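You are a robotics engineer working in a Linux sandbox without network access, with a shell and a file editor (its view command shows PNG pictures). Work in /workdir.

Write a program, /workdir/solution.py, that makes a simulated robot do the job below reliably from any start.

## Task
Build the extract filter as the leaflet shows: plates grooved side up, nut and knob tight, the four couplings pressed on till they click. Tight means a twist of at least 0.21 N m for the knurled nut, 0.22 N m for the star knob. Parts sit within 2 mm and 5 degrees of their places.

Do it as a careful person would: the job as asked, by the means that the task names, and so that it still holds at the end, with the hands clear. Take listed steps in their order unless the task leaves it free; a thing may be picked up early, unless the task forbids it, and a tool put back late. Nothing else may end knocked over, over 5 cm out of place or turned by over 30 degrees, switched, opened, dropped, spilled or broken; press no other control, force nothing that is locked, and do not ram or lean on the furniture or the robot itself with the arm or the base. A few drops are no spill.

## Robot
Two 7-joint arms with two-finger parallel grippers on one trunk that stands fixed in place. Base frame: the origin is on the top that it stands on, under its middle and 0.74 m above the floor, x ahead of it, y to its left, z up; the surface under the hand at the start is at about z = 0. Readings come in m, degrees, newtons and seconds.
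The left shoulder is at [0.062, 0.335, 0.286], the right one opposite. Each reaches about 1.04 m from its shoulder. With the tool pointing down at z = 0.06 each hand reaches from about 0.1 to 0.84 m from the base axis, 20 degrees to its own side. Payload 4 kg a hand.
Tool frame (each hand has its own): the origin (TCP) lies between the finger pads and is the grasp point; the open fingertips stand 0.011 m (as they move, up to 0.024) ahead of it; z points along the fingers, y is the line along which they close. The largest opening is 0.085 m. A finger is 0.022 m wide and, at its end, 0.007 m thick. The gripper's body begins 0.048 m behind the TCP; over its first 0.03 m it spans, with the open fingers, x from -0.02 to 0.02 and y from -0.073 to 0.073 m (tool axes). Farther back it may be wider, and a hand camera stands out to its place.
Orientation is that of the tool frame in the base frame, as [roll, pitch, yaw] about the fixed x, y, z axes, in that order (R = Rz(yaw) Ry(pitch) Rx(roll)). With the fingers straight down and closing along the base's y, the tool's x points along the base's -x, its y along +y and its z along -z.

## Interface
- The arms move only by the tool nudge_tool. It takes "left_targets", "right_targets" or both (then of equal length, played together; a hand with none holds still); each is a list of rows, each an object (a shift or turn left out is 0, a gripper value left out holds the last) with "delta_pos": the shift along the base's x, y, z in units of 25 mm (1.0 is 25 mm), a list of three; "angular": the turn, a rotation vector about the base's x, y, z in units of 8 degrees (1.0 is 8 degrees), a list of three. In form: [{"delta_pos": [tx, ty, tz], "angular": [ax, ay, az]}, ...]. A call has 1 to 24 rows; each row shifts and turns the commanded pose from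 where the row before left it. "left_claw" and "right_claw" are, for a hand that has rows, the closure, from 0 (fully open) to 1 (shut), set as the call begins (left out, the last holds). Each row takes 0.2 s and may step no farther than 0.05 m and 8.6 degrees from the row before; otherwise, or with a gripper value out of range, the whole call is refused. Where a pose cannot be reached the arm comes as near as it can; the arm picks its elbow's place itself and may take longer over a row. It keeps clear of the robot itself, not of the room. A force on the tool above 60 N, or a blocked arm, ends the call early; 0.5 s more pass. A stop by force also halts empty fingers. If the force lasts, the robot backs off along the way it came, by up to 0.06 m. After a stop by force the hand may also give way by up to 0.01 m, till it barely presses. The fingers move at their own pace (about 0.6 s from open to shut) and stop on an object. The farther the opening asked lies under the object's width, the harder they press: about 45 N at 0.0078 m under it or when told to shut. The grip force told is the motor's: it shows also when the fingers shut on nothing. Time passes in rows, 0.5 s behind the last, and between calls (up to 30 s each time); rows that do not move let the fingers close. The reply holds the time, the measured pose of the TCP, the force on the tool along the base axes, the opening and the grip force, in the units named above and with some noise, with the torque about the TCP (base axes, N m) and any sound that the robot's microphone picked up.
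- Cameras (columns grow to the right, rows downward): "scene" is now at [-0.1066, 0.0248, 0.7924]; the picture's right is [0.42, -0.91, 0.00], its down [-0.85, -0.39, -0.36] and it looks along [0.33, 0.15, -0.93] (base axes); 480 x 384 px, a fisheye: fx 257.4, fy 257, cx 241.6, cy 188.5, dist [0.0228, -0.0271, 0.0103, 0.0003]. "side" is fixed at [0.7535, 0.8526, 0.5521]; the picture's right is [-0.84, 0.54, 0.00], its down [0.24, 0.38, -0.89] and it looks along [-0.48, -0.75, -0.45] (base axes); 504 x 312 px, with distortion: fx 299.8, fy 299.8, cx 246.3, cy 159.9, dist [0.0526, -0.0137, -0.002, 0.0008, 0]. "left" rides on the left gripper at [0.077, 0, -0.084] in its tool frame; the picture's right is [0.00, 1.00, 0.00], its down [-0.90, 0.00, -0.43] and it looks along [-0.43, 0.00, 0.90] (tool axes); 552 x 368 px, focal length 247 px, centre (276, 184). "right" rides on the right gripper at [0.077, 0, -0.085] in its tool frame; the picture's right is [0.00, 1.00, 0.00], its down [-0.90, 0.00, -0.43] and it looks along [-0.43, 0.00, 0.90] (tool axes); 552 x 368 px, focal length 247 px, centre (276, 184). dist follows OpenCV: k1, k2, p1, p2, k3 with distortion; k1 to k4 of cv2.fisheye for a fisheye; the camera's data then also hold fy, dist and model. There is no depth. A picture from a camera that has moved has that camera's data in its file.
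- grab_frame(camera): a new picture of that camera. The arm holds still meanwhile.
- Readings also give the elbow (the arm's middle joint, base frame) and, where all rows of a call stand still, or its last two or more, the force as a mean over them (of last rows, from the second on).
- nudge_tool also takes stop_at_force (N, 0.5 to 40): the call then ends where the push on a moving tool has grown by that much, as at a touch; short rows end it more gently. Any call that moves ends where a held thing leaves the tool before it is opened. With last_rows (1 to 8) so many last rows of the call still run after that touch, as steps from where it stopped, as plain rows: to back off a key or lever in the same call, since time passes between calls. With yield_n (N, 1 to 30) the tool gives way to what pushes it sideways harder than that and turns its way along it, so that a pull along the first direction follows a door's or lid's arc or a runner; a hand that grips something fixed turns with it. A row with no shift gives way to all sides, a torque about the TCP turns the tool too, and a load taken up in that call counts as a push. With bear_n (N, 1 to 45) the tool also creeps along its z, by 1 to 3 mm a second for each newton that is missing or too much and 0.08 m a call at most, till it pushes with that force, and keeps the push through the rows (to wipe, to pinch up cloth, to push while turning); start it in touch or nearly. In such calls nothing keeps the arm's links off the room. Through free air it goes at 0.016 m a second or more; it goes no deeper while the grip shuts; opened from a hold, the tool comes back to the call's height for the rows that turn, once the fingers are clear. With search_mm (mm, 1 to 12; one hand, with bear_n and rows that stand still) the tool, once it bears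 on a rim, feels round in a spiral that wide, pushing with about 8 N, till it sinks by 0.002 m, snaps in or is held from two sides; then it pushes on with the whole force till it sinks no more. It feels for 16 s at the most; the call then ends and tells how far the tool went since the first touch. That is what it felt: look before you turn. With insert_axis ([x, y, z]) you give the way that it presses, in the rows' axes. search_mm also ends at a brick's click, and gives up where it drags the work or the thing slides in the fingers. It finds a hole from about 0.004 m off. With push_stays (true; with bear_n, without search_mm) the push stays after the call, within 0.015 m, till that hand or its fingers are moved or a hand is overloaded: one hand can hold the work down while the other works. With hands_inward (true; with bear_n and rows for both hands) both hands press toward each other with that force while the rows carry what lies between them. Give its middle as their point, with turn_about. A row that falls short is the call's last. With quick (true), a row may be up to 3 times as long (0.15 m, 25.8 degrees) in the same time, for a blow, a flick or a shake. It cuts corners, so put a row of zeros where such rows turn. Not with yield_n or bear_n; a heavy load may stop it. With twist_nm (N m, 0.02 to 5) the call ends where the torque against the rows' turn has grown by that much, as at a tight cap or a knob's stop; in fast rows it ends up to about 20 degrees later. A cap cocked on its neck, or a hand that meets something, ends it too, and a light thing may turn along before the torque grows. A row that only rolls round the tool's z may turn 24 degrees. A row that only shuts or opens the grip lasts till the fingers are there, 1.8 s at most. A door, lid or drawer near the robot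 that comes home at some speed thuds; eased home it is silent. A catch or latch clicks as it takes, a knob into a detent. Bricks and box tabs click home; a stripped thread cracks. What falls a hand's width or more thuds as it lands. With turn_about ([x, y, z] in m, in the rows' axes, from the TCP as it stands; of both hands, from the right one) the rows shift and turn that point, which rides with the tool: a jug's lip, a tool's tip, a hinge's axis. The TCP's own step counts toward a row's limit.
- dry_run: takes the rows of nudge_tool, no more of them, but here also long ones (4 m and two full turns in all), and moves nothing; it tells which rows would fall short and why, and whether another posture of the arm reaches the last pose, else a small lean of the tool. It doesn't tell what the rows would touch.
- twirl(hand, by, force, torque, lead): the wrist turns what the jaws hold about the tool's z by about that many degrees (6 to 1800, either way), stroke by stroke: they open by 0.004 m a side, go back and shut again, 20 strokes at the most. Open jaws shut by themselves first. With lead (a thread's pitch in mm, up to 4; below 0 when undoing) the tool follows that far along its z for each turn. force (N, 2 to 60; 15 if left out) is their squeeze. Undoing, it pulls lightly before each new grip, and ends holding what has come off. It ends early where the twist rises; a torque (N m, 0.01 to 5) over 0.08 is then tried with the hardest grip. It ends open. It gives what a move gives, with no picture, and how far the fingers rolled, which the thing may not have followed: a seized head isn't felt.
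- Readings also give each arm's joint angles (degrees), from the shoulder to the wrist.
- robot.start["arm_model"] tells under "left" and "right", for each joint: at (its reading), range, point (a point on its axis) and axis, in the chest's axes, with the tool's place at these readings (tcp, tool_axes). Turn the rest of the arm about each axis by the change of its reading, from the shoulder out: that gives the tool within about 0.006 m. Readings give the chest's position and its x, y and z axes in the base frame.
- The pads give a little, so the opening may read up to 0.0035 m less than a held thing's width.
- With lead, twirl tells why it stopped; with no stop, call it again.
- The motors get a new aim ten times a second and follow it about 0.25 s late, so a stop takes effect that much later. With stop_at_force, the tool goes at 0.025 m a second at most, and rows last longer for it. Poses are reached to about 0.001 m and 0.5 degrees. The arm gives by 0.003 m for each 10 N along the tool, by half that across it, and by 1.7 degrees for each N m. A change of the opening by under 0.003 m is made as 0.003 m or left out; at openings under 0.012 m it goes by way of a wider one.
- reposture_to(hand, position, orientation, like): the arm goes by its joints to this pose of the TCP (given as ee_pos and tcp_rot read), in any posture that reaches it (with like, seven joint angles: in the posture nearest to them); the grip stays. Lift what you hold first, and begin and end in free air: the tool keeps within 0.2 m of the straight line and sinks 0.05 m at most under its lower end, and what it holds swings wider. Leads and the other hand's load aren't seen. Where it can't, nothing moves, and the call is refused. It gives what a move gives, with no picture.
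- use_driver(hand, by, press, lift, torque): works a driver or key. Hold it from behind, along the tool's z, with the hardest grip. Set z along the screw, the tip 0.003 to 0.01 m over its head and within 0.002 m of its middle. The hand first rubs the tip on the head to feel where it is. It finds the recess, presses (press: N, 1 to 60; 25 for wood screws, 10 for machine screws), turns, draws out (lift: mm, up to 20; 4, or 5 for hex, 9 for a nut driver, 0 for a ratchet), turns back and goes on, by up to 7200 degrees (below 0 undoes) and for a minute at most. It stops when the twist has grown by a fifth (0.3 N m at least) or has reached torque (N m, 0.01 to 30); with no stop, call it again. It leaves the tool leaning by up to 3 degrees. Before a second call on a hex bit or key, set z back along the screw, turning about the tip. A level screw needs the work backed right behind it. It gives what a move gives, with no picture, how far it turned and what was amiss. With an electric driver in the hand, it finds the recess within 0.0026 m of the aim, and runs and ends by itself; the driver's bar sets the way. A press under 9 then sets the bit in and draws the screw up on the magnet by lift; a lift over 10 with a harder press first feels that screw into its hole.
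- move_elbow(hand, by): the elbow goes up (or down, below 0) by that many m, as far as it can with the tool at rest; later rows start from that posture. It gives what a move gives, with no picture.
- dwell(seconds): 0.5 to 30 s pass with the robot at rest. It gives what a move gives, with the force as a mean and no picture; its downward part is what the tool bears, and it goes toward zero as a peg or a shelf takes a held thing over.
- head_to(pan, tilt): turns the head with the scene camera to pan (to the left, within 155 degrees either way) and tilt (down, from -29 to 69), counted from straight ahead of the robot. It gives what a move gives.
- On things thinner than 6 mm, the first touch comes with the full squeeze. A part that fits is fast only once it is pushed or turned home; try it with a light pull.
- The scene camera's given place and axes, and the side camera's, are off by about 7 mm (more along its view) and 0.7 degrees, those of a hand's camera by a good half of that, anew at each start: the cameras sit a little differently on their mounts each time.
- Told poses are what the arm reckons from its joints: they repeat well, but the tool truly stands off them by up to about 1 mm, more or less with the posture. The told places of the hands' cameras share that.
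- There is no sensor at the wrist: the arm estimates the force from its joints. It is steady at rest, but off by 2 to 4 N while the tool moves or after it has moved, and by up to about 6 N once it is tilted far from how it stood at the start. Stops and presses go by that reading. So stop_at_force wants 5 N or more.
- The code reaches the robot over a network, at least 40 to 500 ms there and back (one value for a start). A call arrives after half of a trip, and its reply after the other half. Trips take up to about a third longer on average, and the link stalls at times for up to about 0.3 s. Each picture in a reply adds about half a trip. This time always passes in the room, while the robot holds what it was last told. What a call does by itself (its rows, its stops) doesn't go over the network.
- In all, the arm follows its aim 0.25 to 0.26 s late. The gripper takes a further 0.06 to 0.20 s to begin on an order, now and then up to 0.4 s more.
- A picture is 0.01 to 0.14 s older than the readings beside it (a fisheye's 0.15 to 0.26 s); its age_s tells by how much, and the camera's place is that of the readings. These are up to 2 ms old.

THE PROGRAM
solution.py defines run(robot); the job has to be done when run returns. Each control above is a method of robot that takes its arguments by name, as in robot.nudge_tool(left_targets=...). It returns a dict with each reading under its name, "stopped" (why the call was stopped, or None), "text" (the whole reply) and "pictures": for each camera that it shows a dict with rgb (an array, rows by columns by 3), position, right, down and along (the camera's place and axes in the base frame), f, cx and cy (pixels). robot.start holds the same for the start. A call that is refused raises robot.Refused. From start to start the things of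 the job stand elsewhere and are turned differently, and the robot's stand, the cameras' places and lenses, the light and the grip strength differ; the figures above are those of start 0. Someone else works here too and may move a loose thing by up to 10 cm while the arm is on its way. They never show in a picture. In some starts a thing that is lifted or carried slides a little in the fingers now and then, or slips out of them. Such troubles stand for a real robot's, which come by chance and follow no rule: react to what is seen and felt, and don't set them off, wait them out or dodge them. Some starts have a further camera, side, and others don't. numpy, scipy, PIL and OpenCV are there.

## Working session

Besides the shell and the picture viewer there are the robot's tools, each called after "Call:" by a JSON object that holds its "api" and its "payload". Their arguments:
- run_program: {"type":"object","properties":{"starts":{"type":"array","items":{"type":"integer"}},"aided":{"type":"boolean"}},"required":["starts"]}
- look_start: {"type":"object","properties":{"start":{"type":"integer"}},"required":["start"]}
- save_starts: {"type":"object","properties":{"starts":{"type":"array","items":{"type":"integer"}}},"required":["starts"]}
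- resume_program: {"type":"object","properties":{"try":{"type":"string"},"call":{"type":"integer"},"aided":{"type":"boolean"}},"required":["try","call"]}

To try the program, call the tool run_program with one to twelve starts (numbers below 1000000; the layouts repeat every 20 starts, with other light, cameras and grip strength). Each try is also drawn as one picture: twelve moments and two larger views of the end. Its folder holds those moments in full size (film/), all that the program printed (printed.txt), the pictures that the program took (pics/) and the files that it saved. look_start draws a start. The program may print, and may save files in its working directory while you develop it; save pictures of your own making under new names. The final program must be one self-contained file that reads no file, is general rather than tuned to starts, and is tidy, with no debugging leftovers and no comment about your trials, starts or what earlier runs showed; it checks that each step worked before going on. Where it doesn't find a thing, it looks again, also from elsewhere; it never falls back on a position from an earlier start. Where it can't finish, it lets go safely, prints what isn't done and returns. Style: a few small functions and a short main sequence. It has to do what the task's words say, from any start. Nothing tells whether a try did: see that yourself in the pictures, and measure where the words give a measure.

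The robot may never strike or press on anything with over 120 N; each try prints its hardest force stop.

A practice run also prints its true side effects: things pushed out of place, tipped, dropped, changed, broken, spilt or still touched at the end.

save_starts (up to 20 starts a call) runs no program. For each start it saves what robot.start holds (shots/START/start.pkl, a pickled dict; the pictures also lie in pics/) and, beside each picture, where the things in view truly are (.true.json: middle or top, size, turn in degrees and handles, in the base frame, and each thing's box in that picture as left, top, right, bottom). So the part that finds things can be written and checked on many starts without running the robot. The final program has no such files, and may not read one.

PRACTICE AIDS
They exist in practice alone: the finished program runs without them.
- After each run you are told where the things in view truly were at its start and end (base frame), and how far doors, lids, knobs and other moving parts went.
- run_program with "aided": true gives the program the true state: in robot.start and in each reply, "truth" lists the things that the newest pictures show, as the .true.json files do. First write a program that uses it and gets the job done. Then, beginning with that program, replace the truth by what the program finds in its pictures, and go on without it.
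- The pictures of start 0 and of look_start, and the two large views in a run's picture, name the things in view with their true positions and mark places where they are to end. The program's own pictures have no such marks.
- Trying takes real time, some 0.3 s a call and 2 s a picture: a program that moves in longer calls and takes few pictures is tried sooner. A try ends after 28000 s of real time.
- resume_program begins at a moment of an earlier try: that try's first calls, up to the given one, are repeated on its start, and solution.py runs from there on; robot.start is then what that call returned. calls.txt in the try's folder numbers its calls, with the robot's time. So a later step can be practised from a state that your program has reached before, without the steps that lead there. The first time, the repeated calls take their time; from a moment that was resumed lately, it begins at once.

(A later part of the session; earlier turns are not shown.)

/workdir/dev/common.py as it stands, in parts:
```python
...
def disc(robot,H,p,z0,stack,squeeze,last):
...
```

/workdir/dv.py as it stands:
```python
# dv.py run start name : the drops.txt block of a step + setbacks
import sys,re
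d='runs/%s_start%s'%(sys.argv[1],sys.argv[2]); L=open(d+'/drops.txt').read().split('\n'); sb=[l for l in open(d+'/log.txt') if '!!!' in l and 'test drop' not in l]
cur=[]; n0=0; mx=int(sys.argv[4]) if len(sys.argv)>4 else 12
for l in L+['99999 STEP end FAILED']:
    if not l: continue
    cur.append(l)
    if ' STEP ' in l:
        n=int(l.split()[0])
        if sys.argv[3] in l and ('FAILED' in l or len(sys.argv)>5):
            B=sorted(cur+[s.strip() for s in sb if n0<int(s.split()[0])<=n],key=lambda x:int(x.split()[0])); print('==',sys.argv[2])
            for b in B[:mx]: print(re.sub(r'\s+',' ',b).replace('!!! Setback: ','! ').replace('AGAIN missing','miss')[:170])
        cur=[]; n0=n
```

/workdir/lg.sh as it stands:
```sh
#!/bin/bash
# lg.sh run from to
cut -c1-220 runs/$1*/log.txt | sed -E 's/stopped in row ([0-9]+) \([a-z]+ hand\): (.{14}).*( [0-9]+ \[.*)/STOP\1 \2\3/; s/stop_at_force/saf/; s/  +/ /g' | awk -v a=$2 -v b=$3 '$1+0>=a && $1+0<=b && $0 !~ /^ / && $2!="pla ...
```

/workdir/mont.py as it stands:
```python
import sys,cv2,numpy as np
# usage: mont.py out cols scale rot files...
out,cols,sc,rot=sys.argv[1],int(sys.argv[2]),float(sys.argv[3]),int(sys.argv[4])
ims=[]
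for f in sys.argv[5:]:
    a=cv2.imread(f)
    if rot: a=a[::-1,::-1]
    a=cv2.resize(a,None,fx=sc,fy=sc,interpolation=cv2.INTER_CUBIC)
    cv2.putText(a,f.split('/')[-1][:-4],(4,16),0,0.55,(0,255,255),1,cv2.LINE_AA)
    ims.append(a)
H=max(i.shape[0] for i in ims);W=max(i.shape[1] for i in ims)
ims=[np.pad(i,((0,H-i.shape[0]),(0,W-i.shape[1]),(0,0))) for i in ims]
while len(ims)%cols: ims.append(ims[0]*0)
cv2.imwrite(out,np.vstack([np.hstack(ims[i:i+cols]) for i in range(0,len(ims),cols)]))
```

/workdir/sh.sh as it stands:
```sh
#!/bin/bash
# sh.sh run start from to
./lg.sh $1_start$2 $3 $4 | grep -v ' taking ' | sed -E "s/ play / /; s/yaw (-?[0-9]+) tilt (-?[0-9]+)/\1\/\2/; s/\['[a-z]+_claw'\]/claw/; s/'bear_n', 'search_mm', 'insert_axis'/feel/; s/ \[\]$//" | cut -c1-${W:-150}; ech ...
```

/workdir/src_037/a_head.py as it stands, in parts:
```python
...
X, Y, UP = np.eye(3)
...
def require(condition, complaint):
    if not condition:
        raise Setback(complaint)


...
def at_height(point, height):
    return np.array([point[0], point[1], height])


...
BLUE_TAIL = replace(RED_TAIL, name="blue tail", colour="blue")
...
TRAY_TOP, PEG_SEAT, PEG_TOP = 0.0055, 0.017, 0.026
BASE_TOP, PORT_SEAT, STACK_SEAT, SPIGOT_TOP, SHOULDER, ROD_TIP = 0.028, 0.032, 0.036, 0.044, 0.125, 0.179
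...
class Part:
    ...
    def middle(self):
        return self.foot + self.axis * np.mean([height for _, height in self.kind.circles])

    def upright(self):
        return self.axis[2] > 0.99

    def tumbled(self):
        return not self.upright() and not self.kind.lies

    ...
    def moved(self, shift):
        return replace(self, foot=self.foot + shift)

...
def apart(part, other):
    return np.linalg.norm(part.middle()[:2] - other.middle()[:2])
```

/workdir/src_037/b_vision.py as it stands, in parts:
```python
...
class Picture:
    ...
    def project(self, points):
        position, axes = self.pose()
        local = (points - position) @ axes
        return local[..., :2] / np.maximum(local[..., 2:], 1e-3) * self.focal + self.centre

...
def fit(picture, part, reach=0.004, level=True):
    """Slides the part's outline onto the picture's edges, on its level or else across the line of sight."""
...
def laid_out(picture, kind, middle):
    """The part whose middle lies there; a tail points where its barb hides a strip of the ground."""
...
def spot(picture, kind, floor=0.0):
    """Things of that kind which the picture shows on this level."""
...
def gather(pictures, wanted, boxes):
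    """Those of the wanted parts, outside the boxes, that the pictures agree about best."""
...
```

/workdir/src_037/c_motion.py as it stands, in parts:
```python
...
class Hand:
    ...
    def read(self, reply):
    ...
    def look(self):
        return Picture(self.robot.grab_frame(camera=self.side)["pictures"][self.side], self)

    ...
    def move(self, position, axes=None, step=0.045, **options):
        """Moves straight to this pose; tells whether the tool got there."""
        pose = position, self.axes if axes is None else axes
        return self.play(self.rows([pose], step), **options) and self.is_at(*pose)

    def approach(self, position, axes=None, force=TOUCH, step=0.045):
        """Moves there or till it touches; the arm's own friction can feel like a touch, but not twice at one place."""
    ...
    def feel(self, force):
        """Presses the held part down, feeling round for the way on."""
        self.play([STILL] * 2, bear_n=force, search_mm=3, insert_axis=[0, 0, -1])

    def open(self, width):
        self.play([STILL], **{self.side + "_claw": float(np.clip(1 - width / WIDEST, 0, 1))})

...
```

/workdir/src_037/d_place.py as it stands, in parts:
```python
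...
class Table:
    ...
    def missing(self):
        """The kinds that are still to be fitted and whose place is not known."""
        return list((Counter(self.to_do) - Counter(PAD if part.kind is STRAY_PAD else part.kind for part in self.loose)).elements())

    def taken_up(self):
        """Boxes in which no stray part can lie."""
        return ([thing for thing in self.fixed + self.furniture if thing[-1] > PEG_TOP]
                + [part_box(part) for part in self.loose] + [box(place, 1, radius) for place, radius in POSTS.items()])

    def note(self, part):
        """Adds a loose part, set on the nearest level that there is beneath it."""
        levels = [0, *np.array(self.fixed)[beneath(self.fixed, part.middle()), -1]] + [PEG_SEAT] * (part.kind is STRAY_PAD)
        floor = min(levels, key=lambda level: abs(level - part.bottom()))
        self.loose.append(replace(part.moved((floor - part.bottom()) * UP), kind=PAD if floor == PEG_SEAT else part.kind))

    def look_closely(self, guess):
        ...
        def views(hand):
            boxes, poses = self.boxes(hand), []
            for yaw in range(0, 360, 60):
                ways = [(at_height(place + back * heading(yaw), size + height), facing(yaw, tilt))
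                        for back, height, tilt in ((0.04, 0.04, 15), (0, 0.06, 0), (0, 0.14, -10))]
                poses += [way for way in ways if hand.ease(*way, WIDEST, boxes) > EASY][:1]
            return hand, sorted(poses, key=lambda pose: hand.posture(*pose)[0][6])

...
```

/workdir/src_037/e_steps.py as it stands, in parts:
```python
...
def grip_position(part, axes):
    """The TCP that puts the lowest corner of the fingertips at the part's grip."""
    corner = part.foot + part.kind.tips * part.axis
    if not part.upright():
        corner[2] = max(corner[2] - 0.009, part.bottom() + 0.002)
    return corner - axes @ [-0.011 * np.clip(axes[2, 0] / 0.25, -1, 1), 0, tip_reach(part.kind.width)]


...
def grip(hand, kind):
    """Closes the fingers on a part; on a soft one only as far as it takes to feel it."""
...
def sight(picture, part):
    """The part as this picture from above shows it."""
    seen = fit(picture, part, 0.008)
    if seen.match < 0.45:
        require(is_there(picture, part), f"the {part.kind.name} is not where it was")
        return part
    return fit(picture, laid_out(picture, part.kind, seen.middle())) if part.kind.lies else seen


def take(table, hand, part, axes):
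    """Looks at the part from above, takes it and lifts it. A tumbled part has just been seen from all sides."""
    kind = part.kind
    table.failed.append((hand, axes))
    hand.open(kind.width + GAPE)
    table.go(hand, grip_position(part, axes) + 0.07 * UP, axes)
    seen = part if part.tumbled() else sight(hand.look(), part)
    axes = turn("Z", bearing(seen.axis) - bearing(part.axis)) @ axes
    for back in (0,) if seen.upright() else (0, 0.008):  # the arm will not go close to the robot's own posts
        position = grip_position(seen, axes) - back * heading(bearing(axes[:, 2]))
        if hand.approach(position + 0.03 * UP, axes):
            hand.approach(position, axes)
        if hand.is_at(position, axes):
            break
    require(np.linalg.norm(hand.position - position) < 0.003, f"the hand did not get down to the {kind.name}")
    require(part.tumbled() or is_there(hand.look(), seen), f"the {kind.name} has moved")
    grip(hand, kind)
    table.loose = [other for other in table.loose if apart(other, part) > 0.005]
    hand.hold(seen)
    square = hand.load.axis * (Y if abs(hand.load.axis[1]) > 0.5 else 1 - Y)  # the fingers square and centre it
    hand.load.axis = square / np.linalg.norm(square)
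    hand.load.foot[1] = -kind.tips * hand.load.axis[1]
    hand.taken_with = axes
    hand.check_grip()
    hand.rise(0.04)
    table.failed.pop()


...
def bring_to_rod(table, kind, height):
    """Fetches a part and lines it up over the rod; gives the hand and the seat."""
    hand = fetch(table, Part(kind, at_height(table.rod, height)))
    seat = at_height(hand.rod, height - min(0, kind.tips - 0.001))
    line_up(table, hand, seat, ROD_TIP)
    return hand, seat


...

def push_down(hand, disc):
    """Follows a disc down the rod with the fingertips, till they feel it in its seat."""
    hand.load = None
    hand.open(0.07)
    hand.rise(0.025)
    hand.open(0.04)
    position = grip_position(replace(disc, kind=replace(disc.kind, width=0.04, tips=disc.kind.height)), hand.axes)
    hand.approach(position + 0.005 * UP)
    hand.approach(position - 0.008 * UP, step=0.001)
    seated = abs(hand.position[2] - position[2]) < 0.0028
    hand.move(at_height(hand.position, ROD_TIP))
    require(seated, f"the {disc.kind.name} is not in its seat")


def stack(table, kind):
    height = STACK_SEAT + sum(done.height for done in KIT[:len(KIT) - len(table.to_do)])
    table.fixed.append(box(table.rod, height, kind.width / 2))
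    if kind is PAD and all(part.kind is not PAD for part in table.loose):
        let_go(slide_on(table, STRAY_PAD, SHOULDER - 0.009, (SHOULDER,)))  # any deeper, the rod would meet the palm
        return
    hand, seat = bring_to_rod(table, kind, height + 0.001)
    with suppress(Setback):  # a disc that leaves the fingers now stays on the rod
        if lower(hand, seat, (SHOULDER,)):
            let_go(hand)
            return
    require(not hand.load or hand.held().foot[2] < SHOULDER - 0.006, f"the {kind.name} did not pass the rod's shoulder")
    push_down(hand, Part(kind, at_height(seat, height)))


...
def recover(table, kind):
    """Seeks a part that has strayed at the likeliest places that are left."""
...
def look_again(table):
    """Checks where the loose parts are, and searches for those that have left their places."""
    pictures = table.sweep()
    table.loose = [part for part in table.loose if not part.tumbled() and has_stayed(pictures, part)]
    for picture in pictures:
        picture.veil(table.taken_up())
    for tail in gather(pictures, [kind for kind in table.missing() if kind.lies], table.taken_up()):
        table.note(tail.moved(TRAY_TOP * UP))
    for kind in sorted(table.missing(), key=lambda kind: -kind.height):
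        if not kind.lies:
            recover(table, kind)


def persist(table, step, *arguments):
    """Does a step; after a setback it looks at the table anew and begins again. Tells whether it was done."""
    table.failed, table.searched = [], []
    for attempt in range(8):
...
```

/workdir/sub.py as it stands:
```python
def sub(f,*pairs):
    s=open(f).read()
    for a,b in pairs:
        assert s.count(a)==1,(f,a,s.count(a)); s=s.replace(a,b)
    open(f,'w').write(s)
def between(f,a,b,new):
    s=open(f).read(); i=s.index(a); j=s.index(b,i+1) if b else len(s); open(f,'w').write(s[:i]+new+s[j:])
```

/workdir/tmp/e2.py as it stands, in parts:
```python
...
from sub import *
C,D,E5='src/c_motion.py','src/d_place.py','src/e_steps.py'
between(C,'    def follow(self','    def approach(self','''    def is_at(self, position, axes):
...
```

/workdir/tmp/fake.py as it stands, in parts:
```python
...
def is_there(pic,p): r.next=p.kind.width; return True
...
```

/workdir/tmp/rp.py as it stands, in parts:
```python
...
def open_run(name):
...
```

View /workdir/tmp/v.png

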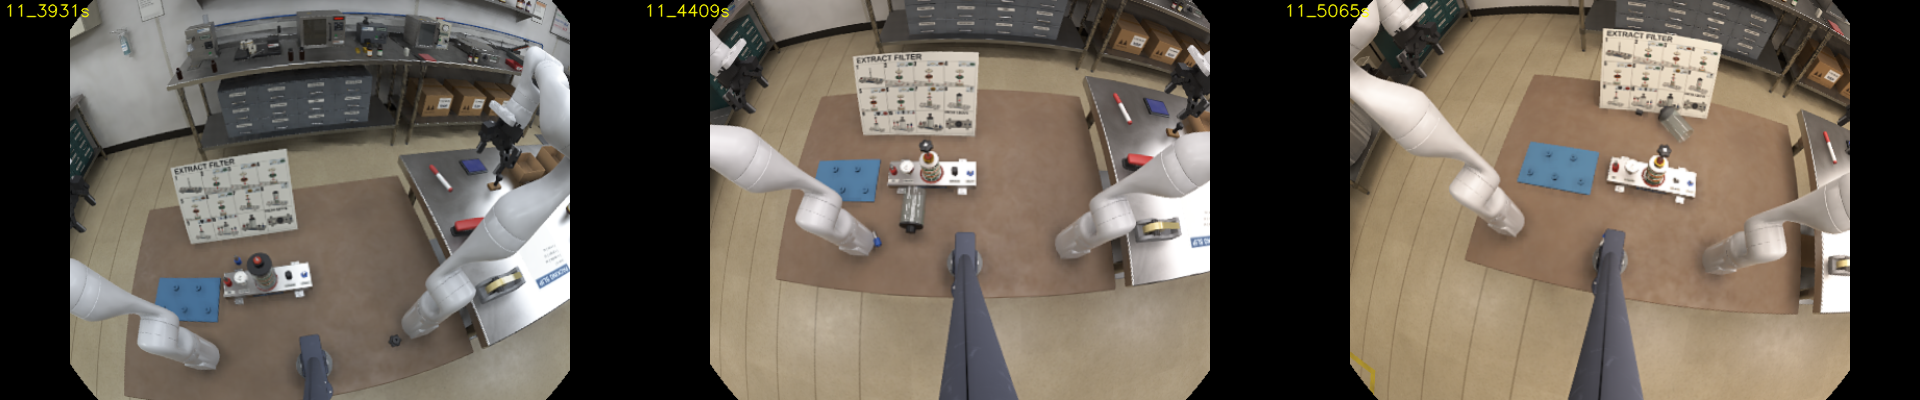

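```bash
cd /workdir; cat slip.py | head -20; for f in runs/03[157]_start*/log.txt; do grep -n "is not in the fingers" $f | while IFS=: read n rest; do echo "== $f $rest"; head -n $((n-1)) $f | grep ' play ' | tail -3 | sed -E "s/ play / /; s/yaw (-?[0-9]+) tilt (-?[0-9]+)/\1\/\2/; s/F \[[^]]*\]//" | cut -c1-135; done; done | head -120
```

```text
import sys,re,glob
for d in sorted(glob.glob('runs/%s_start*'%sys.argv[1])):
    L=open(d+'/log.txt').read().split('\n'); T={int(l.split()[0]):float(l.split()[1]) for l in open(d+'/calls.txt') if l[0].isdigit()}
    for i,l in enumerate(L):
        if 'not in the fingers' in l:
            n=int(l.split()[0]); j=max(k for k in range(i) if '_claw' in L[k]); out=[]
            for m in L[j:i]:
                g=re.match(r'(\d+) play (\w) ([\d.]+) \[(.*?)\] yaw (-?\d+) tilt (-?\d+).*op ([\d.]+) ([\d.]+)',m)
                if g: out.append('%s t%.0f z%.3f %s/%s op%.1f f%.0f'%(g[1],float(g[3]),float(g[4].split()[2]),g[5],g[6],1000*float(g[7]),float(g[8])))
            print(d[-7:],l.split('the ')[1][:12],n,'t%.0f'%T[n],'|',' | '.join(out[:1]+out[1:][-2:]))
== runs/031_start100/log.txt 276 !!! Setback: the green plate is not in the fingers
272 l 594.6 [ 0.1199 -0.0457  0.0522] -19/50  op 0.0703 0.0    1 ['stop_at_force']
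273 l 596.6 [ 0.1195 -0.0459  0.0223] -20/49  op 0.0703 0.2    1 ['stop_at_force']
275 l 598.3 [ 0.1193 -0.0461  0.023 ] -19/50  op 0.0577 45.7    1 ['left_claw']
== runs/031_start100/log.txt 627 !!! Setback: the blue tail is not in the fingers
623 l 1739.4 [0.4388 0.4123 0.058 ] -70/-40  op 0.0344 0.0    1 ['stop_at_force']
624 l 1741.5 [0.439  0.4121 0.0275] -70/-40  op 0.0344 0.2    1 ['stop_at_force']
626 l 1743.5 [0.4391 0.4122 0.0277] -70/-40  op 0.0218 47.8    1 ['left_claw']
== runs/031_start104/log.txt 330 !!! Setback: the pressure disc is not in the fingers
326 l 692.8 [ 0.087  -0.1641  0.0519] 0/50  op 0.0709 0.1    1 ['stop_at_force']
327 l 694.7 [ 0.0873 -0.1647  0.0228] 0/49  op 0.0709 0.0    1 ['stop_at_force']
329 l 696.7 [ 0.0873 -0.1645  0.023 ] 0/49  op 0.0561 47.6    1 ['left_claw']
== runs/031_start104/log.txt 625 !!! Setback: the red tail is not in the fingers
621 l 1669.2 [ 0.3836 -0.2027  0.025 ] -182/50  op 0.034 0.2    1 ['stop_at_force']
623 l 1670.9 [ 0.3837 -0.2026  0.0255] -183/50  op 0.0221 42.4    1 ['left_claw']
624 l 1672.0 [ 0.3845 -0.2029  0.0658] -183/49  op 0.0221 42.8 foot [ 0.4136 -0.2045  0.0512]   1 []
== runs/035_start113/log.txt 331 !!! Setback: the pressure disc is not in the fingers
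328 l 739.7 [ 0.1923 -0.1491  0.023 ] 0/49  op 0.058 52.0    1 ['left_claw']
329 l 740.8 [ 0.1923 -0.1478  0.0625] 0/49  op 0.058 52.5 foot [ 0.1843 -0.1479  0.0395]   1 []
330 l 744.5 [ 0.1642 -0.0591  0.0866] 15/43  op 0.058 51.6 foot [ 0.1566 -0.0511  0.0649]   14 []
== runs/035_start113/log.txt 671 !!! Setback: the blue tail is not in the fingers
667 l 1912.2 [0.4934 0.5417 0.0284] -112/-35  op 0.034 0.1    1 ['stop_at_force']
669 l 1914.1 [0.4933 0.5418 0.0287] -112/-35  op 0.022 46.1    1 ['left_claw']
670 l 1915.1 [0.4927 0.5415 0.0683] -112/-35  op 0.022 46.3 foot [0.4843 0.5211 0.0506]   1 []
== runs/035_start114/log.txt 524 !!! Setback: the drain cap is not in the fingers
520 r 1382.0 [0.0359 0.2021 0.0345] -20/30  op 0.0336 0.2    1 ['stop_at_force']
522 r 1383.2 [0.0359 0.2021 0.0347] -20/30  op 0.0216 40.1    1 ['right_claw']
523 r 1384.8 [0.0344 0.2026 0.0739] -20/29  op 0.0216 39.7 foot [0.0321 0.2035 0.0392]   1 []
== runs/035_start114/log.txt 571 !!! Setback: the drain cap is not in the fingers
567 r 1484.9 [0.0442 0.1529 0.0346] -20/29  op 0.0344 0.1    1 ['stop_at_force']
569 r 1486.1 [0.0442 0.153  0.0348] -20/29  op 0.022 38.6    1 ['right_claw']
570 r 1487.0 [0.0442 0.1527 0.0751] -19/29  op 0.022 39.2 foot [0.0413 0.1536 0.0403]   1 []
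== runs/035_start117/log.txt 125 !!! Setback: the orange plate is not in the fingers
122 r 269.4 [ 0.4655 -0.3739  0.0232] -69/49  op 0.056 43.3    1 ['right_claw']
123 r 270.2 [ 0.4655 -0.3745  0.0635] -69/49  op 0.056 43.5 foot [ 0.463  -0.3672  0.0403]   1 []
124 r 274.3 [ 0.3799 -0.3242  0.2075] -77/40  op 0.056 43.9 foot [ 0.3691 -0.3224  0.1856]   16 []
== runs/035_start117/log.txt 471 !!! Setback: the pressure disc is not in the fingers
467 l 1008.9 [ 0.1725 -0.4868  0.0525] 59/49  op 0.0709 0.0    1 ['stop_at_force']
468 l 1010.7 [ 0.1711 -0.4873  0.0225] 59/50  op 0.0709 0.0    1 ['stop_at_force']
470 l 1012.3 [ 0.1718 -0.4874  0.0229] 60/49  op 0.058 43.4    1 ['left_claw']
== runs/035_start118/log.txt 638 !!! Setback: the drain cap is not in the fingers
634 r 1731.8 [ 0.4367 -0.3166  0.0347] -79/15  op 0.0339 0.1    1 ['stop_at_force']
636 r 1733.6 [ 0.4365 -0.3161  0.035 ] -79/14  op 0.022 38.2    1 ['right_claw']
637 r 1734.7 [ 0.4368 -0.3157  0.0751] -79/14  op 0.022 38.6 foot [ 0.4376 -0.32    0.0401]   1 []
== runs/035_start121/log.txt 154 !!! Setback: the green plate is not in the fingers
150 l 297.0 [ 0.4785 -0.3737  0.0224] -200/50  op 0.0704 0.0    1 ['stop_at_force']
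152 l 298.9 [ 0.4786 -0.3736  0.0229] -200/50  op 0.0576 52.8    1 ['left_claw']
153 l 299.8 [ 0.4784 -0.3734  0.0633] -200/50  op 0.0576 52.9 foot [ 0.4851 -0.376   0.0404]   1 []
== runs/035_start121/log.txt 268 !!! Setback: the orange plate is not in the fingers
265 l 528.2 [ 0.2634 -0.1476  0.1132] -186/0  op 0.0563 52.8 foot [ 0.2633 -0.1475  0.0912]   14 []
266 l 531.6 [ 0.4018 -0.046   0.1006] -255/-1  op 0.0563 53.0 foot [ 0.4013 -0.0456  0.0786]   14 []
267 l 535.0 [0.4227 0.1382 0.0889] 40/0  op 0.0563 52.6 foot [0.4223 0.1382 0.0669]   14 []
== runs/037_start45/log.txt 730 !!! Setback: the bell is not in the fingers
726 r 1819.0 [ 0.3616 -0.3955  0.1467] -109/15  op 0.0395 0.1    1 ['stop_at_force']
728 r 1820.6 [ 0.3617 -0.3956  0.147 ] -109/15  op 0.03 53.7    1 ['right_claw']
729 r 1821.6 [ 0.3614 -0.3955  0.187 ] -109/15  op 0.03 53.8 foot [ 0.3602 -0.3996  0.04  ]   1 []
== runs/037_start45/log.txt 836 !!! Setback: the bell is not in the fingers
832 r 2059.1 [ 0.4399 -0.2747  0.147 ] -90/15  op 0.0403 0.1    1 ['stop_at_force']
834 r 2060.6 [ 0.4397 -0.2747  0.1473] -90/15  op 0.0289 51.4    1 ['right_claw']
835 r 2061.5 [ 0.44   -0.2748  0.1873] -90/15  op 0.0289 51.3 foot [ 0.4405 -0.2794  0.04  ]   1 []
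== runs/037_start45/log.txt 916 !!! Setback: the bell is not in the fingers
912 r 2238.5 [ 0.3784 -0.1337  0.0871] -112/-30  op 0.0737 52.5 foot [ 0.3363 -0.2362  0.0757]   1 []
913 r 2242.3 [ 0.378  -0.1769  0.1019] -143/-31  op 0.0737 52.6 foot [ 0.2914 -0.2465  0.0933]   14 []
914 r 2245.8 [ 0.4114 -0.2488  0.1574] -246/44  op 0.0737 53.6 foot [ 0.3484 -0.2562  0.0658]   14 []
== runs/037_start45/log.txt 1622 !!! Setback: the gauge is not in the fingers
1620 l 3897.0 [0.4634 0.2067 0.0674] 40/-40  op 0.0559 0.1    1 ['stop_at_force']
1621 l 3899.0 [0.4629 0.2064 0.0372] 40/-40  op 0.0559 0.1    1 ['stop_at_force']
1622 l 3900.3 [0.4631 0.2056 0.0401] 40/-40  op 0.035 2.0    1 ['left_claw']
== runs/037_start45/log.txt 1687 !!! Setback: the gauge is not in the fingers
1685 l 4048.3 [0.4632 0.2071 0.0676] -141/39  op 0.0559 0.0    1 ['stop_at_force']
1686 l 4050.2 [0.4635 0.208  0.0373] -141/39  op 0.0559 0.0    1 ['stop_at_force']
1687 l 4051.7 [0.4637 0.2076 0.0406] -141/40  op 0.0334 6.0    1 ['left_claw']
== runs/037_start45/log.txt 1922 !!! Setback: the gauge is not in the fingers
1919 r 4611.8 [ 0.4055 -0.3583  0.0394] -206/-29  op 0.0429 52.9    1 ['right_claw']
1920 r 4613.5 [ 0.4059 -0.3573  0.079 ] -206/-29  op 0.0429 52.8 foot [ 0.3747 -0.3419  0.0505]   1 []
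1921 r 4617.1 [ 0.3848 -0.355   0.0808] -229/-9  op 0.0429 53.1 foot [ 0.3553 -0.3504  0.0471]   14 []
== runs/037_start47/log.txt 284 !!! Setback: the filter pad is not in the fingers
280 r 574.7 [0.2331 0.3713 0.0334] -40/49  op 0.0704 0.0    1 ['stop_at_force']
282 r 577.1 [0.2329 0.3715 0.0338] -40/50  op 0.0576 56.1    1 ['right_claw']
283 r 578.0 [0.2328 0.3711 0.0732] -40/50  op 0.0563 48.9 foot [0.227  0.3759 0.0564]   1 []
== runs/037_start47/log.txt 935 !!! Setback: the knurled nut is not in the fingers
932 r 2056.7 [ 0.3237 -0.2018  0.0577] -200/-35  op 0.0445 0.1    1 ['stop_at_force']
933 r 2058.6 [ 0.3247 -0.2012  0.0278] -200/-35  op 0.0445 0.1    1 ['stop_at_force']
934 r 2059.8 [ 0.3244 -0.2012  0.0277] -200/-35  op 0.0311 49.4    1 ['right_claw']
== runs/037_start47/log.txt 1208 !!! Setback: the star knob is not in the fingers
1205 r 2804.2 [ 0.1345 -0.1827  0.039 ] -130/-35  op 0.0324 0.1    1 ['stop_at_force']
1206 r 2805.5 [ 0.1348 -0.1826  0.039 ] -130/-34  op 0.0232 56.7    1 ['right_claw']
1207 r 2806.6 [ 0.1347 -0.1823  0.0797] -130/-34  op 0.0209 1.8 foot [ 0.1314 -0.1862  0.0655]   1 []
== runs/037_start49/log.txt 400 !!! Setback: the knurled nut is not in the fingers
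397 r 780.0 [0.289  0.1089 0.1398] -169/0  op 0.0317 37.4 foot [0.2894 0.11   0.1141]   6 ['stop_at_force']
398 r 780.8 [0.2893 0.1088 0.1409] -169/0  op 0.0314 37.5 foot [0.2897 0.1098 0.1152]   1 []
399 r 782.0 [0.2896 0.1083 0.2293] -169/0  op 0.0314 37.2 foot [0.2901 0.1093 0.2036]   2 []
== runs/037_start49/log.txt 459 !!! Setback: the knurled nut is not in the fingers
455 r 907.9 [0.3955 0.0789 0.0256] -149/0  op 0.0442 0.0    1 ['stop_at_force']
457 r 909.4 [0.3956 0.0787 0.0259] -149/0  op 0.0317 40.2    1 ['right_claw']
458 r 910.3 [0.3952 0.0777 0.0663] -149/0  op 0.0317 0.1 foot [0.3946 0.0773 0.0404]   1 []
== runs/037_start54/log.txt 343 !!! Setback: the knurled nut is not in the fingers
339 r 674.8 [ 0.2373 -0.5614  0.0581] -130/-34  op 0.0443 0.1    1 ['stop_at_force']
340 r 676.7 [ 0.2377 -0.5605  0.0281] -130/-35  op 0.0443 0.0    1 ['stop_at_force']
342 r 678.2 [ 0.2379 -0.5608  0.028 ] -129/-35  op 0.0316 40.1    1 ['right_claw']
== runs/037_start54/log.txt 1176 !!! Setback: the drain cap is not in the fingers
1173 l 2858.0 [0.4334 0.3705 0.0279] -81/-40  op 0.0335 0.1    1 ['stop_at_force']
1174 l 2859.2 [0.4333 0.3703 0.0277] -81/-40  op 0.022 43.0    1 ['left_claw']
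1175 l 2860.1 [0.4335 0.3711 0.0677] -81/-39  op 0.022 42.8 foot [0.437  0.3489 0.0509]   1 []
== runs/037_start54/log.txt 1278 !!! Setback: the drain cap is not in the fingers
1275 l 3096.1 [0.4405 0.3635 0.0346] -79/15  op 0.022 42.9    1 ['left_claw']
1276 l 3097.1 [0.4412 0.3635 0.0749] -79/15  op 0.022 42.2 foot [0.442  0.3592 0.0403]   1 []
1277 l 3100.7 [0.4528 0.2838 0.0784] -126/8  op 0.022 42.4 foot [0.4431 0.2804 0.0451]   14 []
== runs/037_start57/log.txt 100 !!! Setback: the filter pad is not in the fingers
96 r 207.5 [0.2435 0.1353 0.0742] -10/50  op 0.0568 50.7 foot [0.2349 0.1367 0.0563]   1 []
97 r 211.1 [0.2005 0.0476 0.0984] -24/43  op 0.0568 50.5 foot [0.1911 0.0428 0.0815]   14 []
98 r 214.5 [ 0.1252 -0.1605  0.1432] -115/-37  op 0.0568 50.9 foot [ 0.1134 -0.1744  0.1352]   14 []
== runs/037_start58/log.txt 636 !!! Setback: the stray filter pad is not in the fingers
634 r 1483.2 [ 0.2538 -0.0853  0.0749] -269/15  op 0.0703 0.0    1 ['stop_at_force']
635 r 1485.2 [ 0.2555 -0.0853  0.0461] -268/14  op 0.0703 1.3    1 ['stop_at_force']
636 r 1486.7 [ 0.2606 -0.084   0.0506] -269/14  op 0.0488 19.3    1 ['right_claw']
== runs/037_start58/log.txt 1969 !!! Setback: the blue tail is not in the fingers
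1965 l 4687.1 [ 0.3245 -0.225   0.0557] 69/50  op 0.0343 0.1    1 ['stop_at_force']
1966 l 4689.0 [ 0.3262 -0.2246  0.0257] 69/50  op 0.0343 0.0    1 ['stop_at_force']
1968 l 4690.6 [ 0.3257 -0.2248  0.0265] 68/50  op 0.0221 44.7    1 ['left_claw']
```

```bash
cd /workdir; python3 dv.py 037 49 knob 10; python3 dv.py 037 58 nut 10; python3 dv.py 037 57 cap 8; python3 dv.py 037 50 bell 10; python3 dv.py 037 57 bell 8
```

```text
== 49
962 DROP star knob [ 0.079 -0.191 0.043]
984 LOOK 984 star knob [ 0.03 -0.247 0.013] tilt 1 match 0.82 []
984 miss [] []
991 ! the star knob has moved
1021 miss [] []
1028 ! the star knob has moved
1051 miss [] []
1058 ! the star knob has moved
1094 miss [] []
1101 ! the star knob has moved
== 58
1001 DROP knurled nut [ 0.097 -0.442 0.04 ]
1030 LOOK 1030 knurled nut [ 0.047 -0.427 0.008] tilt 3 match 0.88 []
1030 miss [] []
1038 ! the right hand did not reach its place
1066 miss [] []
1071 ! the right hand did not reach its place
1108 miss [] []
1116 ! the right hand did not reach its place
1147 miss [] []
1152 ! the right hand did not reach its place
== 57
1535 DROP drain cap [ 0.39 -0.025 0.057]
1584 LOOK 1566 drain cap [ 0.343 -0.195 0.012] tilt 178 match 0.24 []
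1604 LOOK 1584 drain cap [ 0.46 -0.163 0.031] tilt 46 match 0.25 [('filter bell', (0.517, -0.143, 0.036), 90)]
1625 LOOK 1604 drain cap [ 0.236 -0.195 0.014] tilt 175 match 0.20 []
1625 miss ['drain cap'] []
1625 ! no drain cap is to be seen
1648 LOOK 1648 drain cap [0.102 0.28 0.014] tilt 75 match 0.25 []
1657 LOOK 1648 drain cap [0.586 0.14 0.017] tilt 38 match 0.35 []
== 50
430 DROP bell [0.204 0.057 0.104]
470 LOOK 450 bell [0.132 0.271 0.037] tilt 89 match 0.70 [('filter bell', (0.157, 0.266, 0.037), 90)]
470 ! the fallen bell is out of reach
519 LOOK 498 bell [0.082 0.014 0.044] tilt 178 match 0.12 []
539 LOOK 519 bell [0.132 0.271 0.038] tilt 89 match 0.69 [('filter bell', (0.157, 0.266, 0.037), 90)]
539 ! the fallen bell is out of reach
584 LOOK 562 bell [0.132 0.27 0.037] tilt 89 match 0.71 [('filter bell', (0.157, 0.266, 0.037), 90)]
584 ! the fallen bell is out of reach
640 LOOK 620 bell [0.271 0.016 0.119] tilt 10 match 0.30 []
658 LOOK 640 bell [0.131 0.27 0.037] tilt 89 match 0.70 [('filter bell', (0.157, 0.266, 0.037), 90)]
== 57
520 DROP bell [ 0.389 -0.197 0.102]
565 LOOK 548 bell [0.11 0.508 0.044] tilt 124 match 0.15 []
587 LOOK 565 bell [ 0.45 -0.156 0.036] tilt 89 match 0.81 [('filter bell', (0.431, -0.171, 0.037), 90)]
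587 ! the fallen bell is out of reach
628 LOOK 608 bell [0.286 0.042 0.11 ] tilt 33 match 0.27 []
651 LOOK 628 bell [ 0.451 -0.156 0.036] tilt 89 match 0.83 [('filter bell', (0.431, -0.171, 0.037), 90)]
651 ! the fallen bell is out of reach
693 LOOK 679 bell [ 0.118 -0.137 0.093] tilt 2 match 0.17 []
```

```bash
cd /workdir; cat > tmp/x1.py <<'E'
exec(open('tmp/rp.py').read())
P,log=open_run('037_start49')
ks=[k for k in sorted(P) if 1557<k<1612]
ims=[]
for k in ks:
    p=P[k]; c=p.project(np.array([0.36,0.21,0.011])).astype(int)
    if 30<c[0]<520 and 30<c[1]<330:
        im=np.pad(p.rgb[:,:,::-1],((60,60),(60,60),(0,0)))[c[1]:c[1]+120,c[0]:c[0]+120]
        ims.append(cv2.resize(im,None,fx=2.5,fy=2.5,interpolation=cv2.INTER_CUBIC))
        print(k,[(q.foot.round(3),round(q.match,2)) for q in spot(p,BLUE_TAIL)])
cv2.imwrite('tmp/v.png',np.hstack(ims[:5]))
E
timeout 100 python3 tmp/x1.py
```

```text
1571 []
1573 []
1575 []
1599 []
1601 []
```

View /workdir/tmp/v.png

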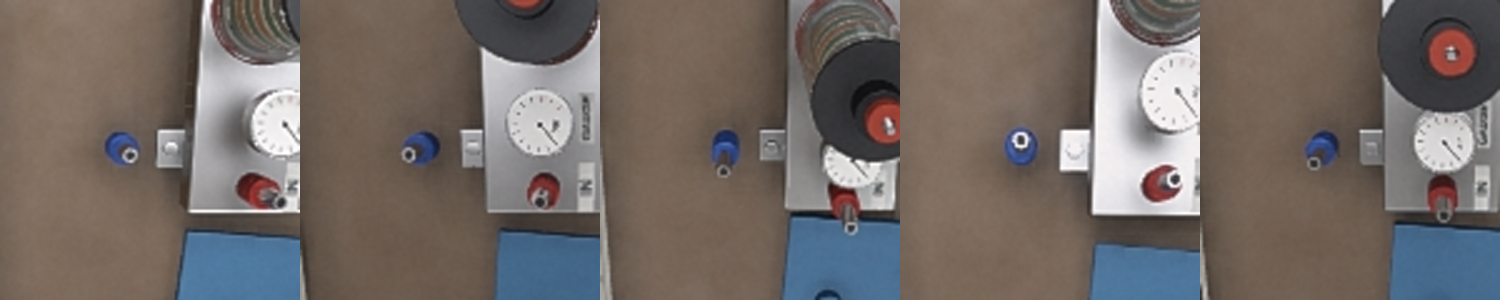

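```bash
cd /workdir; W=160 ./sh.sh 037 49 984 992 | grep -v placing; grep -E "^(1030|1066|1108|1147|11[5-9][0-9]|12[0-9][0-9]) taking" runs/037_start58/log.txt | cut -c1-120;  W=160 ./sh.sh 037 58 1033 1038 | grep -v placing; W=160 ./sh.sh 037 58 1068 1071 | grep -v placing; ls runs/037_start49/fit_9[89]*
```

```text
984 gather 
984 look_closely star knob [ 0.0282 -0.2446 0.0122] => [ 0.0302 -0.247 0.0134] [-0.0033 -0.0239 0.9997] 0.82
985 r 2243.5 [ 0.3001 -0.1193 0.3797] -90/12 F [2.0, 1.8, -0.3] op 0.0486 0.1 1 claw
986 r 2248.0 [ 0.0462 -0.2075 0.1226] -119/-36 F [0.0, 1.6, -0.4] op 0.0486 0.0 15
987 r 2249.3 [ 0.0332 -0.2413 0.0981] -120/-40 F [-0.5, 2.4, -0.7] op 0.0486 0.0 3
987 travel [ 53.7 34.9 -27.1 138.5 1.6 47.6 -23.3] [ 74. 31. -0. 139. -12. 49. -3.]
988 fit sight star knob [ 0.025 -0.2426 0. ] shift mm [-5.3 4.1 0. ] match 0.52
989 r 2251.7 [ 0.0279 -0.2368 0.059 ] -120/-39 F [0.1, 2.9, 0.5] op 0.0486 0.1 1 ['saf']
990 r 2253.6 [ 0.0279 -0.2371 0.0288] -119/-40 F [-0.9, 3.0, 0.2] op 0.0486 0.2 1 ['saf']
991 fit is_there star knob [ 0.0263 -0.2433 -0.0003] shift mm [ 1.4 -0.7 -0.3] match 0.00
991 !!! Setback: the star knob has moved
992 l 2254.7 [0.3402 0.5593 0.3999] 89/11 F [-2.9, -1.0, -0.8] op 0.0851 0.0 1 claw

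1030 taking -94.9 right knurled nut [ 0.0477 -0.4272  0.    ] yaw 30 tilt 0
1030 taking -1.1 right knurled nut [ 0.0477 -0.4272  0.    ] yaw 0 tilt -40
1066 taking -94.9 right knurled nut [ 0.0477 -0.4272  0.    ] yaw 30 tilt 0
1066 taking -4.0 right knurled nut [ 0.0477 -0.4272  0.    ] yaw -190 tilt -40
1108 taking -94.9 right knurled nut [ 0.0477 -0.4272  0.    ] yaw 30 tilt 0
1108 taking -6.1 right knurled nut [ 0.0477 -0.4272  0.    ] yaw 0 tilt -40
1147 taking -94.9 right knurled nut [ 0.0477 -0.4272  0.    ] yaw 30 tilt 0
1147 taking -9.0 right knurled nut [ 0.0477 -0.4272  0.    ] yaw -190 tilt -40
1193 taking -94.9 right knurled nut [ 0.0477 -0.4272  0.    ] yaw 30 tilt 0
1193 taking -11.1 right knurled nut [ 0.0477 -0.4272  0.    ] yaw 0 tilt -40
1233 taking -94.9 right knurled nut [ 0.0477 -0.4272  0.    ] yaw 30 tilt 0
1233 taking -14.0 right knurled nut [ 0.0477 -0.4272  0.    ] yaw -190 tilt -40
1268 taking -94.9 right knurled nut [ 0.0477 -0.4272  0.    ] yaw 30 tilt 0
1268 taking -14.0 right knurled nut [ 0.0477 -0.4272  0.    ] yaw -190 tilt -40
1268 taking 14.0 right bell [0.3369 0.0365 0.    ] yaw -50 tilt 15
1034 r 2434.4 [ 0.0826 -0.5768 0.3254] 62/-28 F [-0.5, 2.0, -1.6] op 0.0439 0.0 28
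1035 r 2440.2 [ 0.0403 -0.4302 0.1712] 1/-39 F [-0.4, -0.9, 0.3] op 0.0439 0.0 15
1036 r 2441.2 [ 0.0403 -0.4304 0.1712] 1/-39 F [0.0, -0.8, -0.1] op 0.0439 0.1 1
1037 r 2442.1 [ 0.0404 -0.4302 0.168 ] 1/-39 F [-1.7, -0.2, -0.4] op 0.0439 0.1 2 ['saf']
1038 r 2443.1 [ 0.0403 -0.4303 0.168 ] 1/-39 F [-1.6, -0.4, -0.5] op 0.0439 0.1 2 ['saf']
1038 !!! Setback: the right hand did not reach its place

1068 r 2509.8 [ 0.1102 -0.4703 0.3136] -184/-35 F [-1.4, -1.4, -1.6] op 0.0446 0.0 24
1069 r 2512.0 [ 0.0535 -0.4286 0.2196] -189/-40 F [-0.6, -0.4, 0.2] op 0.0446 0.0 4
1070 r 2512.9 [ 0.0539 -0.4287 0.2145] -189/-39 F [-1.2, -1.1, -1.0] op 0.0446 0.0 3 ['saf']
1071 r 2513.9 [ 0.0538 -0.4287 0.2145] -189/-40 F [-1.0, -1.1, -0.9] op 0.0446 0.1 3 ['saf']
1071 !!! Setback: the right hand did not reach its place

runs/037_start49/fit_988.jpg
runs/037_start49/fit_991.jpg
```

```bash
cd /workdir; D=runs/037_start49; python3 mont.py tmp/v.png 2 1 0 $D/fit_988.jpg $D/fit_991.jpg
```

```text
(no output)
```

View /workdir/tmp/v.png

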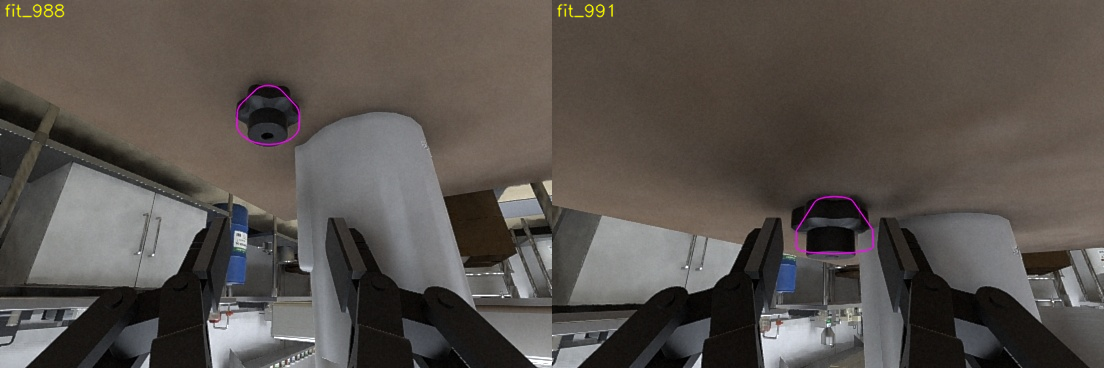

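```bash
cd /workdir; python3 - <<'E'
import glob,re
for f in sorted(glob.glob('runs/03[157]_start*/log.txt')):
    L=open(f).read().split('\n')
    for i,l in enumerate(L):
        if re.search('has moved|no hold|not where it was|did not get down',l):
            rest='\n'.join(L[i+1:i+90]); rest=rest.split(' gather')[0]
            print(f[5:17],l[:70].replace('!!! Setback: ',''),'|',re.findall(r'has_stayed (.*?) \[',rest))
E
cat tmp/t4.py | head -30
```

```text
031_start103 360 the knurled nut has moved | []
031_start104 399 the knurled nut has moved | []
031_start105 333 the knurled nut has moved | []
031_start106 352 the knurled nut has moved | []
031_start106 620 the fingers got no hold on the star knob | []
031_start107 368 the hand did not get down to the sealing washer | []
031_start107 476 the gauge has moved | []
031_start107 541 the gauge is not where it was | []
031_start107 609 the gauge is not where it was | []
031_start107 673 the gauge is not where it was | []
031_start111 106 the hand did not get down to the orange plate | []
035_start116 633 the red tail is not where it was | ['red tail']
035_start116 696 the red tail is not where it was | ['red tail']
035_start116 728 the hand did not get down to the red tail | ['red tail']
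035_start116 764 the red tail is not where it was | ['red tail']
035_start118 338 the hand did not get down to the knurled nut | ['drain cap']
035_start118 418 the hand did not get down to the knurled nut | []
035_start118 445 the hand did not get down to the knurled nut | []
035_start119 212 the hand did not get down to the orange plate | []
035_start119 527 the drain cap has moved | ['drain cap']
037_start49/ 991 the star knob has moved | []
037_start49/ 1028 the star knob has moved | []
037_start49/ 1058 the star knob has moved | []
037_start49/ 1101 the star knob has moved | []
037_start49/ 1181 the star knob has moved | []
037_start49/ 1717 the hand did not get down to the blue tail | ['blue tail']
037_start49/ 1802 the hand did not get down to the blue tail | []
037_start50/ 1515 the hand did not get down to the drain cap | ['blue tail']
037_start56/ 1169 the blue tail has moved | ['blue tail']
037_start57/ 2082 the fingers got no hold on the blue tail | ['blue tail']
037_start57/ 2121 the fingers got no hold on the blue tail | ['blue tail']
037_start58/ 780 the hand did not get down to the stray filter pad | []
037_start58/ 966 the hand did not get down to the stray filter pad | []
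# take_stock regression on the surveys of runs 031/035, and clue ranks in 035:114
exec(open('tmp/rp.py').read())
from multiprocessing import Pool
f=lambda s:np.array(s.split(),float)
def table_of(log):
    t=Table.__new__(Table); t.to_do=list(KIT); t.rod=f(re.findall(r'take_stock rod \[(.*?)\]',log)[-1]); t.along=heading(float(re.findall(r'calibrate \w+ \[.*?\] \[.*?\] (\S+)',log)[-1])); return t
def one(d):
    cv2.setNumThreads(1); P,log=open_run(d[5:]); t=table_of(log); pics=[P[k] for k in sorted(P)[:6]]; t.take_stock(pics)
    old=re.findall(r'\n   ([a-z ]+) \[(.*?)\]',log[:log.rindex('take_stock')].rsplit(' gather ',1)[1])
    new=[(p.kind.name,p.foot[:2].round(2),round(float(p.match),2)) for p in t.loose if not any(n==p.kind.name and np.linalg.norm(f(x)-p.foot)<.01 for n,x in old)]
    return d[5:],len(t.loose),len(old),[k.name for k in t.missing()],new
if __name__=='__main__':
    with Pool(2) as p:
        for r in p.map(one,sorted(glob.glob('runs/03[15]_start*')),1):
            if r[3] or r[4]: print(*r)
```

```bash
cd /workdir; cat > tmp/e38.py <<'E'
from sub import *
sub('src/e_steps.py',
('''    return fit(picture, laid_out(picture, part.kind, seen.middle())) if part.kind.lies else seen
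''','''    laid = seen if part.upright() else fit(picture, laid_out(picture, part.kind, seen.middle()))
    return laid if laid.match > 0.3 else seen
'''),
('''    require(part.tumbled() or is_there(hand.look(), seen), f"the {kind.name} has moved")
    grip(hand, kind)
    table.loose = [other for other in table.loose if apart(other, part) > 0.005]
''','''    table.loose = [other for other in table.loose if apart(other, part) > 0.005]
    require(part.tumbled() or is_there(hand.look(), seen), f"the {kind.name} has moved")
    grip(hand, kind)
'''),
('''    for tail in gather(pictures, [kind for kind in table.missing() if kind.lies], table.taken_up()):
        table.note(tail.moved(TRAY_TOP * UP))
    for kind in sorted(table.missing(), key=lambda kind: -kind.height):
        if not kind.lies:
            recover(table, kind)
''','''    for kind in sorted(table.missing(), key=lambda kind: -kind.height):
        if kind.lies:
            boxes = table.taken_up()
            for tail in gather(pictures, [kind], boxes) or gather(pictures, [replace(kind, lies=False)], boxes):
                table.note(replace(tail.moved(TRAY_TOP * UP), kind=kind))
        else:
            recover(table, kind)
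'''))
between('src/e_steps.py','def push_down','def stack','''def push_down(hand, disc, axes):
    """Follows a disc down the rod with the fingertips, till they feel it in its seat."""
    hand.load = None
    hand.open(0.07)
    hand.move(hand.position + 0.025 * UP, axes)
    hand.open(0.04)
    position = grip_position(replace(disc, kind=replace(disc.kind, width=0.04, tips=disc.kind.height)), axes)
    if not hand.approach(position + 0.005 * UP, axes):
        hand.feel(8)
    hand.approach(position - 0.008 * UP, axes, step=0.001)
    felt = hand.position[2] > position[2] - 0.0028
    hand.move(at_height(hand.position, ROD_TIP), axes)
    require(felt, f"the {disc.kind.name} is not on the rod")


''')
sub('src/e_steps.py',
('''    hand, seat = bring_to_rod(table, kind, height + 0.001)
''','''    hand, seat = bring_to_rod(table, kind, height + 0.001)
    axes = hand.axes
'''),
('push_down(hand, Part(kind, at_height(seat, height)))','push_down(hand, Part(kind, at_height(seat, height)), axes)'))
sub('src/d_place.py',('((0.04, 0.04, 15), (0, 0.06, 0), (0, 0.14, -10))','((0.04, 0.04, 15), (0, 0.06, 0), (0, 0.14, -10), (0, 0.07, -35))'))
E
python3 tmp/e38.py 2>&1 || PYTHONPATH=. python3 tmp/e38.py; cat sub.py; sed -n '/^def push_down/,/^def start_thread/p' src/e_steps.py; cat tmp/fake.py | head -50
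```

```text
def sub(f,*pairs):
    s=open(f).read()
    for a,b in pairs:
        assert s.count(a)==1,(f,a,s.count(a)); s=s.replace(a,b)
    open(f,'w').write(s)
def between(f,a,b,new):
    s=open(f).read(); i=s.index(a); j=s.index(b,i+1) if b else len(s); open(f,'w').write(s[:i]+new+s[j:])
def push_down(hand, disc, axes):
    """Follows a disc down the rod with the fingertips, till they feel it in its seat."""
    hand.load = None
    hand.open(0.07)
    hand.move(hand.position + 0.025 * UP, axes)
    hand.open(0.04)
    position = grip_position(replace(disc, kind=replace(disc.kind, width=0.04, tips=disc.kind.height)), axes)
    if not hand.approach(position + 0.005 * UP, axes):
        hand.feel(8)
    hand.approach(position - 0.008 * UP, axes, step=0.001)
    felt = hand.position[2] > position[2] - 0.0028
    hand.move(at_height(hand.position, ROD_TIP), axes)
    require(felt, f"the {disc.kind.name} is not on the rod")


def stack(table, kind):
    height = STACK_SEAT + sum(done.height for done in KIT[:len(KIT) - len(table.to_do)])
    table.fixed.append(box(table.rod, height, kind.width / 2))
    if kind is PAD and all(part.kind is not PAD for part in table.loose):
        let_go(slide_on(table, STRAY_PAD, SHOULDER - 0.009, (SHOULDER,)))  # any deeper, the rod would meet the palm
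        return
    hand, seat = bring_to_rod(table, kind, height + 0.001)
    axes = hand.axes
    with suppress(Setback):  # a disc that leaves the fingers now stays on the rod
        if lower(hand, seat, (SHOULDER,)):
            let_go(hand)
            return
    require(not hand.load or hand.held().foot[2] < SHOULDER - 0.006, f"the {kind.name} did not pass the rod's shoulder")
    push_down(hand, Part(kind, at_height(seat, height)), axes)


def start_thread(hand):
# kinematic smoke test of the built solution.py (vision stubbed after the stock-taking)
import os,sys,traceback
exec(open('tmp/pl.py').read().split("if __name__")[0])
st=int(sys.argv[1]); t0,P=table_of(st,'022')
os.chdir('tmp'); exec(open('../solution.py').read())
class R:
    class Refused(Exception): pass
    def __init__(s):
        s.start=pickle.load(open('../shots/%d/start.pkl'%(st%20),'rb')); s.r={k:v for k,v in s.start.items() if k!='pictures'}; s.n=0; s.r['time_s']=0
    def set(s,side,p,ax):
        s.r[side+'_ee_pos']=list(p); s.r[side+'_tcp_rot']=list(Rotation.from_matrix(ax).as_euler('xyz',degrees=True)); s.r[side+'_joint angles']=list(s.H[side].posture(p,ax)[0])
    def nudge_tool(s,**k):
        side='left' if 'left_targets' in k else 'right'; p=np.array(s.r[side+'_ee_pos']); ax=turn('xyz',s.r[side+'_tcp_rot']); s.n+=1
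        assert 0<len(k[side+'_targets'])<=24; import json; json.dumps(k)
        for row in k[side+'_targets']:
            d,a=np.array(row.get('delta_pos',[0,0,0]))*.025,np.array(row.get('angular',[0,0,0]))*8; assert np.linalg.norm(d)<=.05 and np.linalg.norm(a)<=(8.6 if 'delta_pos' in row else 24)
            p=p+d; ax=Rotation.from_rotvec(a,degrees=True).as_matrix()@ax
        s.set(side,p,ax); h=s.H[side]
        if side+'_claw' in k: s.r[side+'_opening']=.085*(1-k[side+'_claw'])
        if h.load: s.r[side+'_opening']=h.load.kind.width
        elif side+'_claw' in k and s.next: s.r[side+'_opening']=s.next; s.next=None
        s.r[side+'_finger_force']=5
        return dict(s.r,stopped=None,heard='snap' if s.r[side+'_opening']<.014 and s.n%7==0 else '')
    def twirl(s,**k): return dict(s.r,stopped='twist',**{'fingers rolled':900})
    def reposture_to(s,hand,position,orientation,like): s.set(hand,np.array(position),turn('xyz',orientation)); return dict(s.r,stopped=None)
r=R(); r.next=None; t=Table(r); r.H={h.side:h for h in t.hands}
K={k.name:k for k in KIT}
t.rod,t.along,t.furniture,t.fixed=t0.rod,t0.along,t0.furniture,t0.fixed; t.loose=[Part(K[p.kind.name],p.foot,p.axis) for p in t0.loose]
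for h,g in zip(t.hands,t0.hands): h.rod,h.rod_axes=t.rod,g.rod_axes
Hand.look=lambda h:None; fit=lambda pic,p,*a,**k:replace(p,match=1); laid_out=lambda pic,k,m:[replace(p,kind=k) for p in t.loose if p.kind.name==k.name][0]
def is_there(pic,p): r.next=p.kind.width; return True
_st0=start_thread; start_thread=lambda h:_st0(h) or True
make_room(t)
while t.to_do: STEPS[t.to_do[0]](t,t.to_do[0]); t.to_do.pop(0)
clear_hands(t); print(st,'ok',r.n,'calls',open('log.txt').read().count('LOGERR'),'log errors')
```

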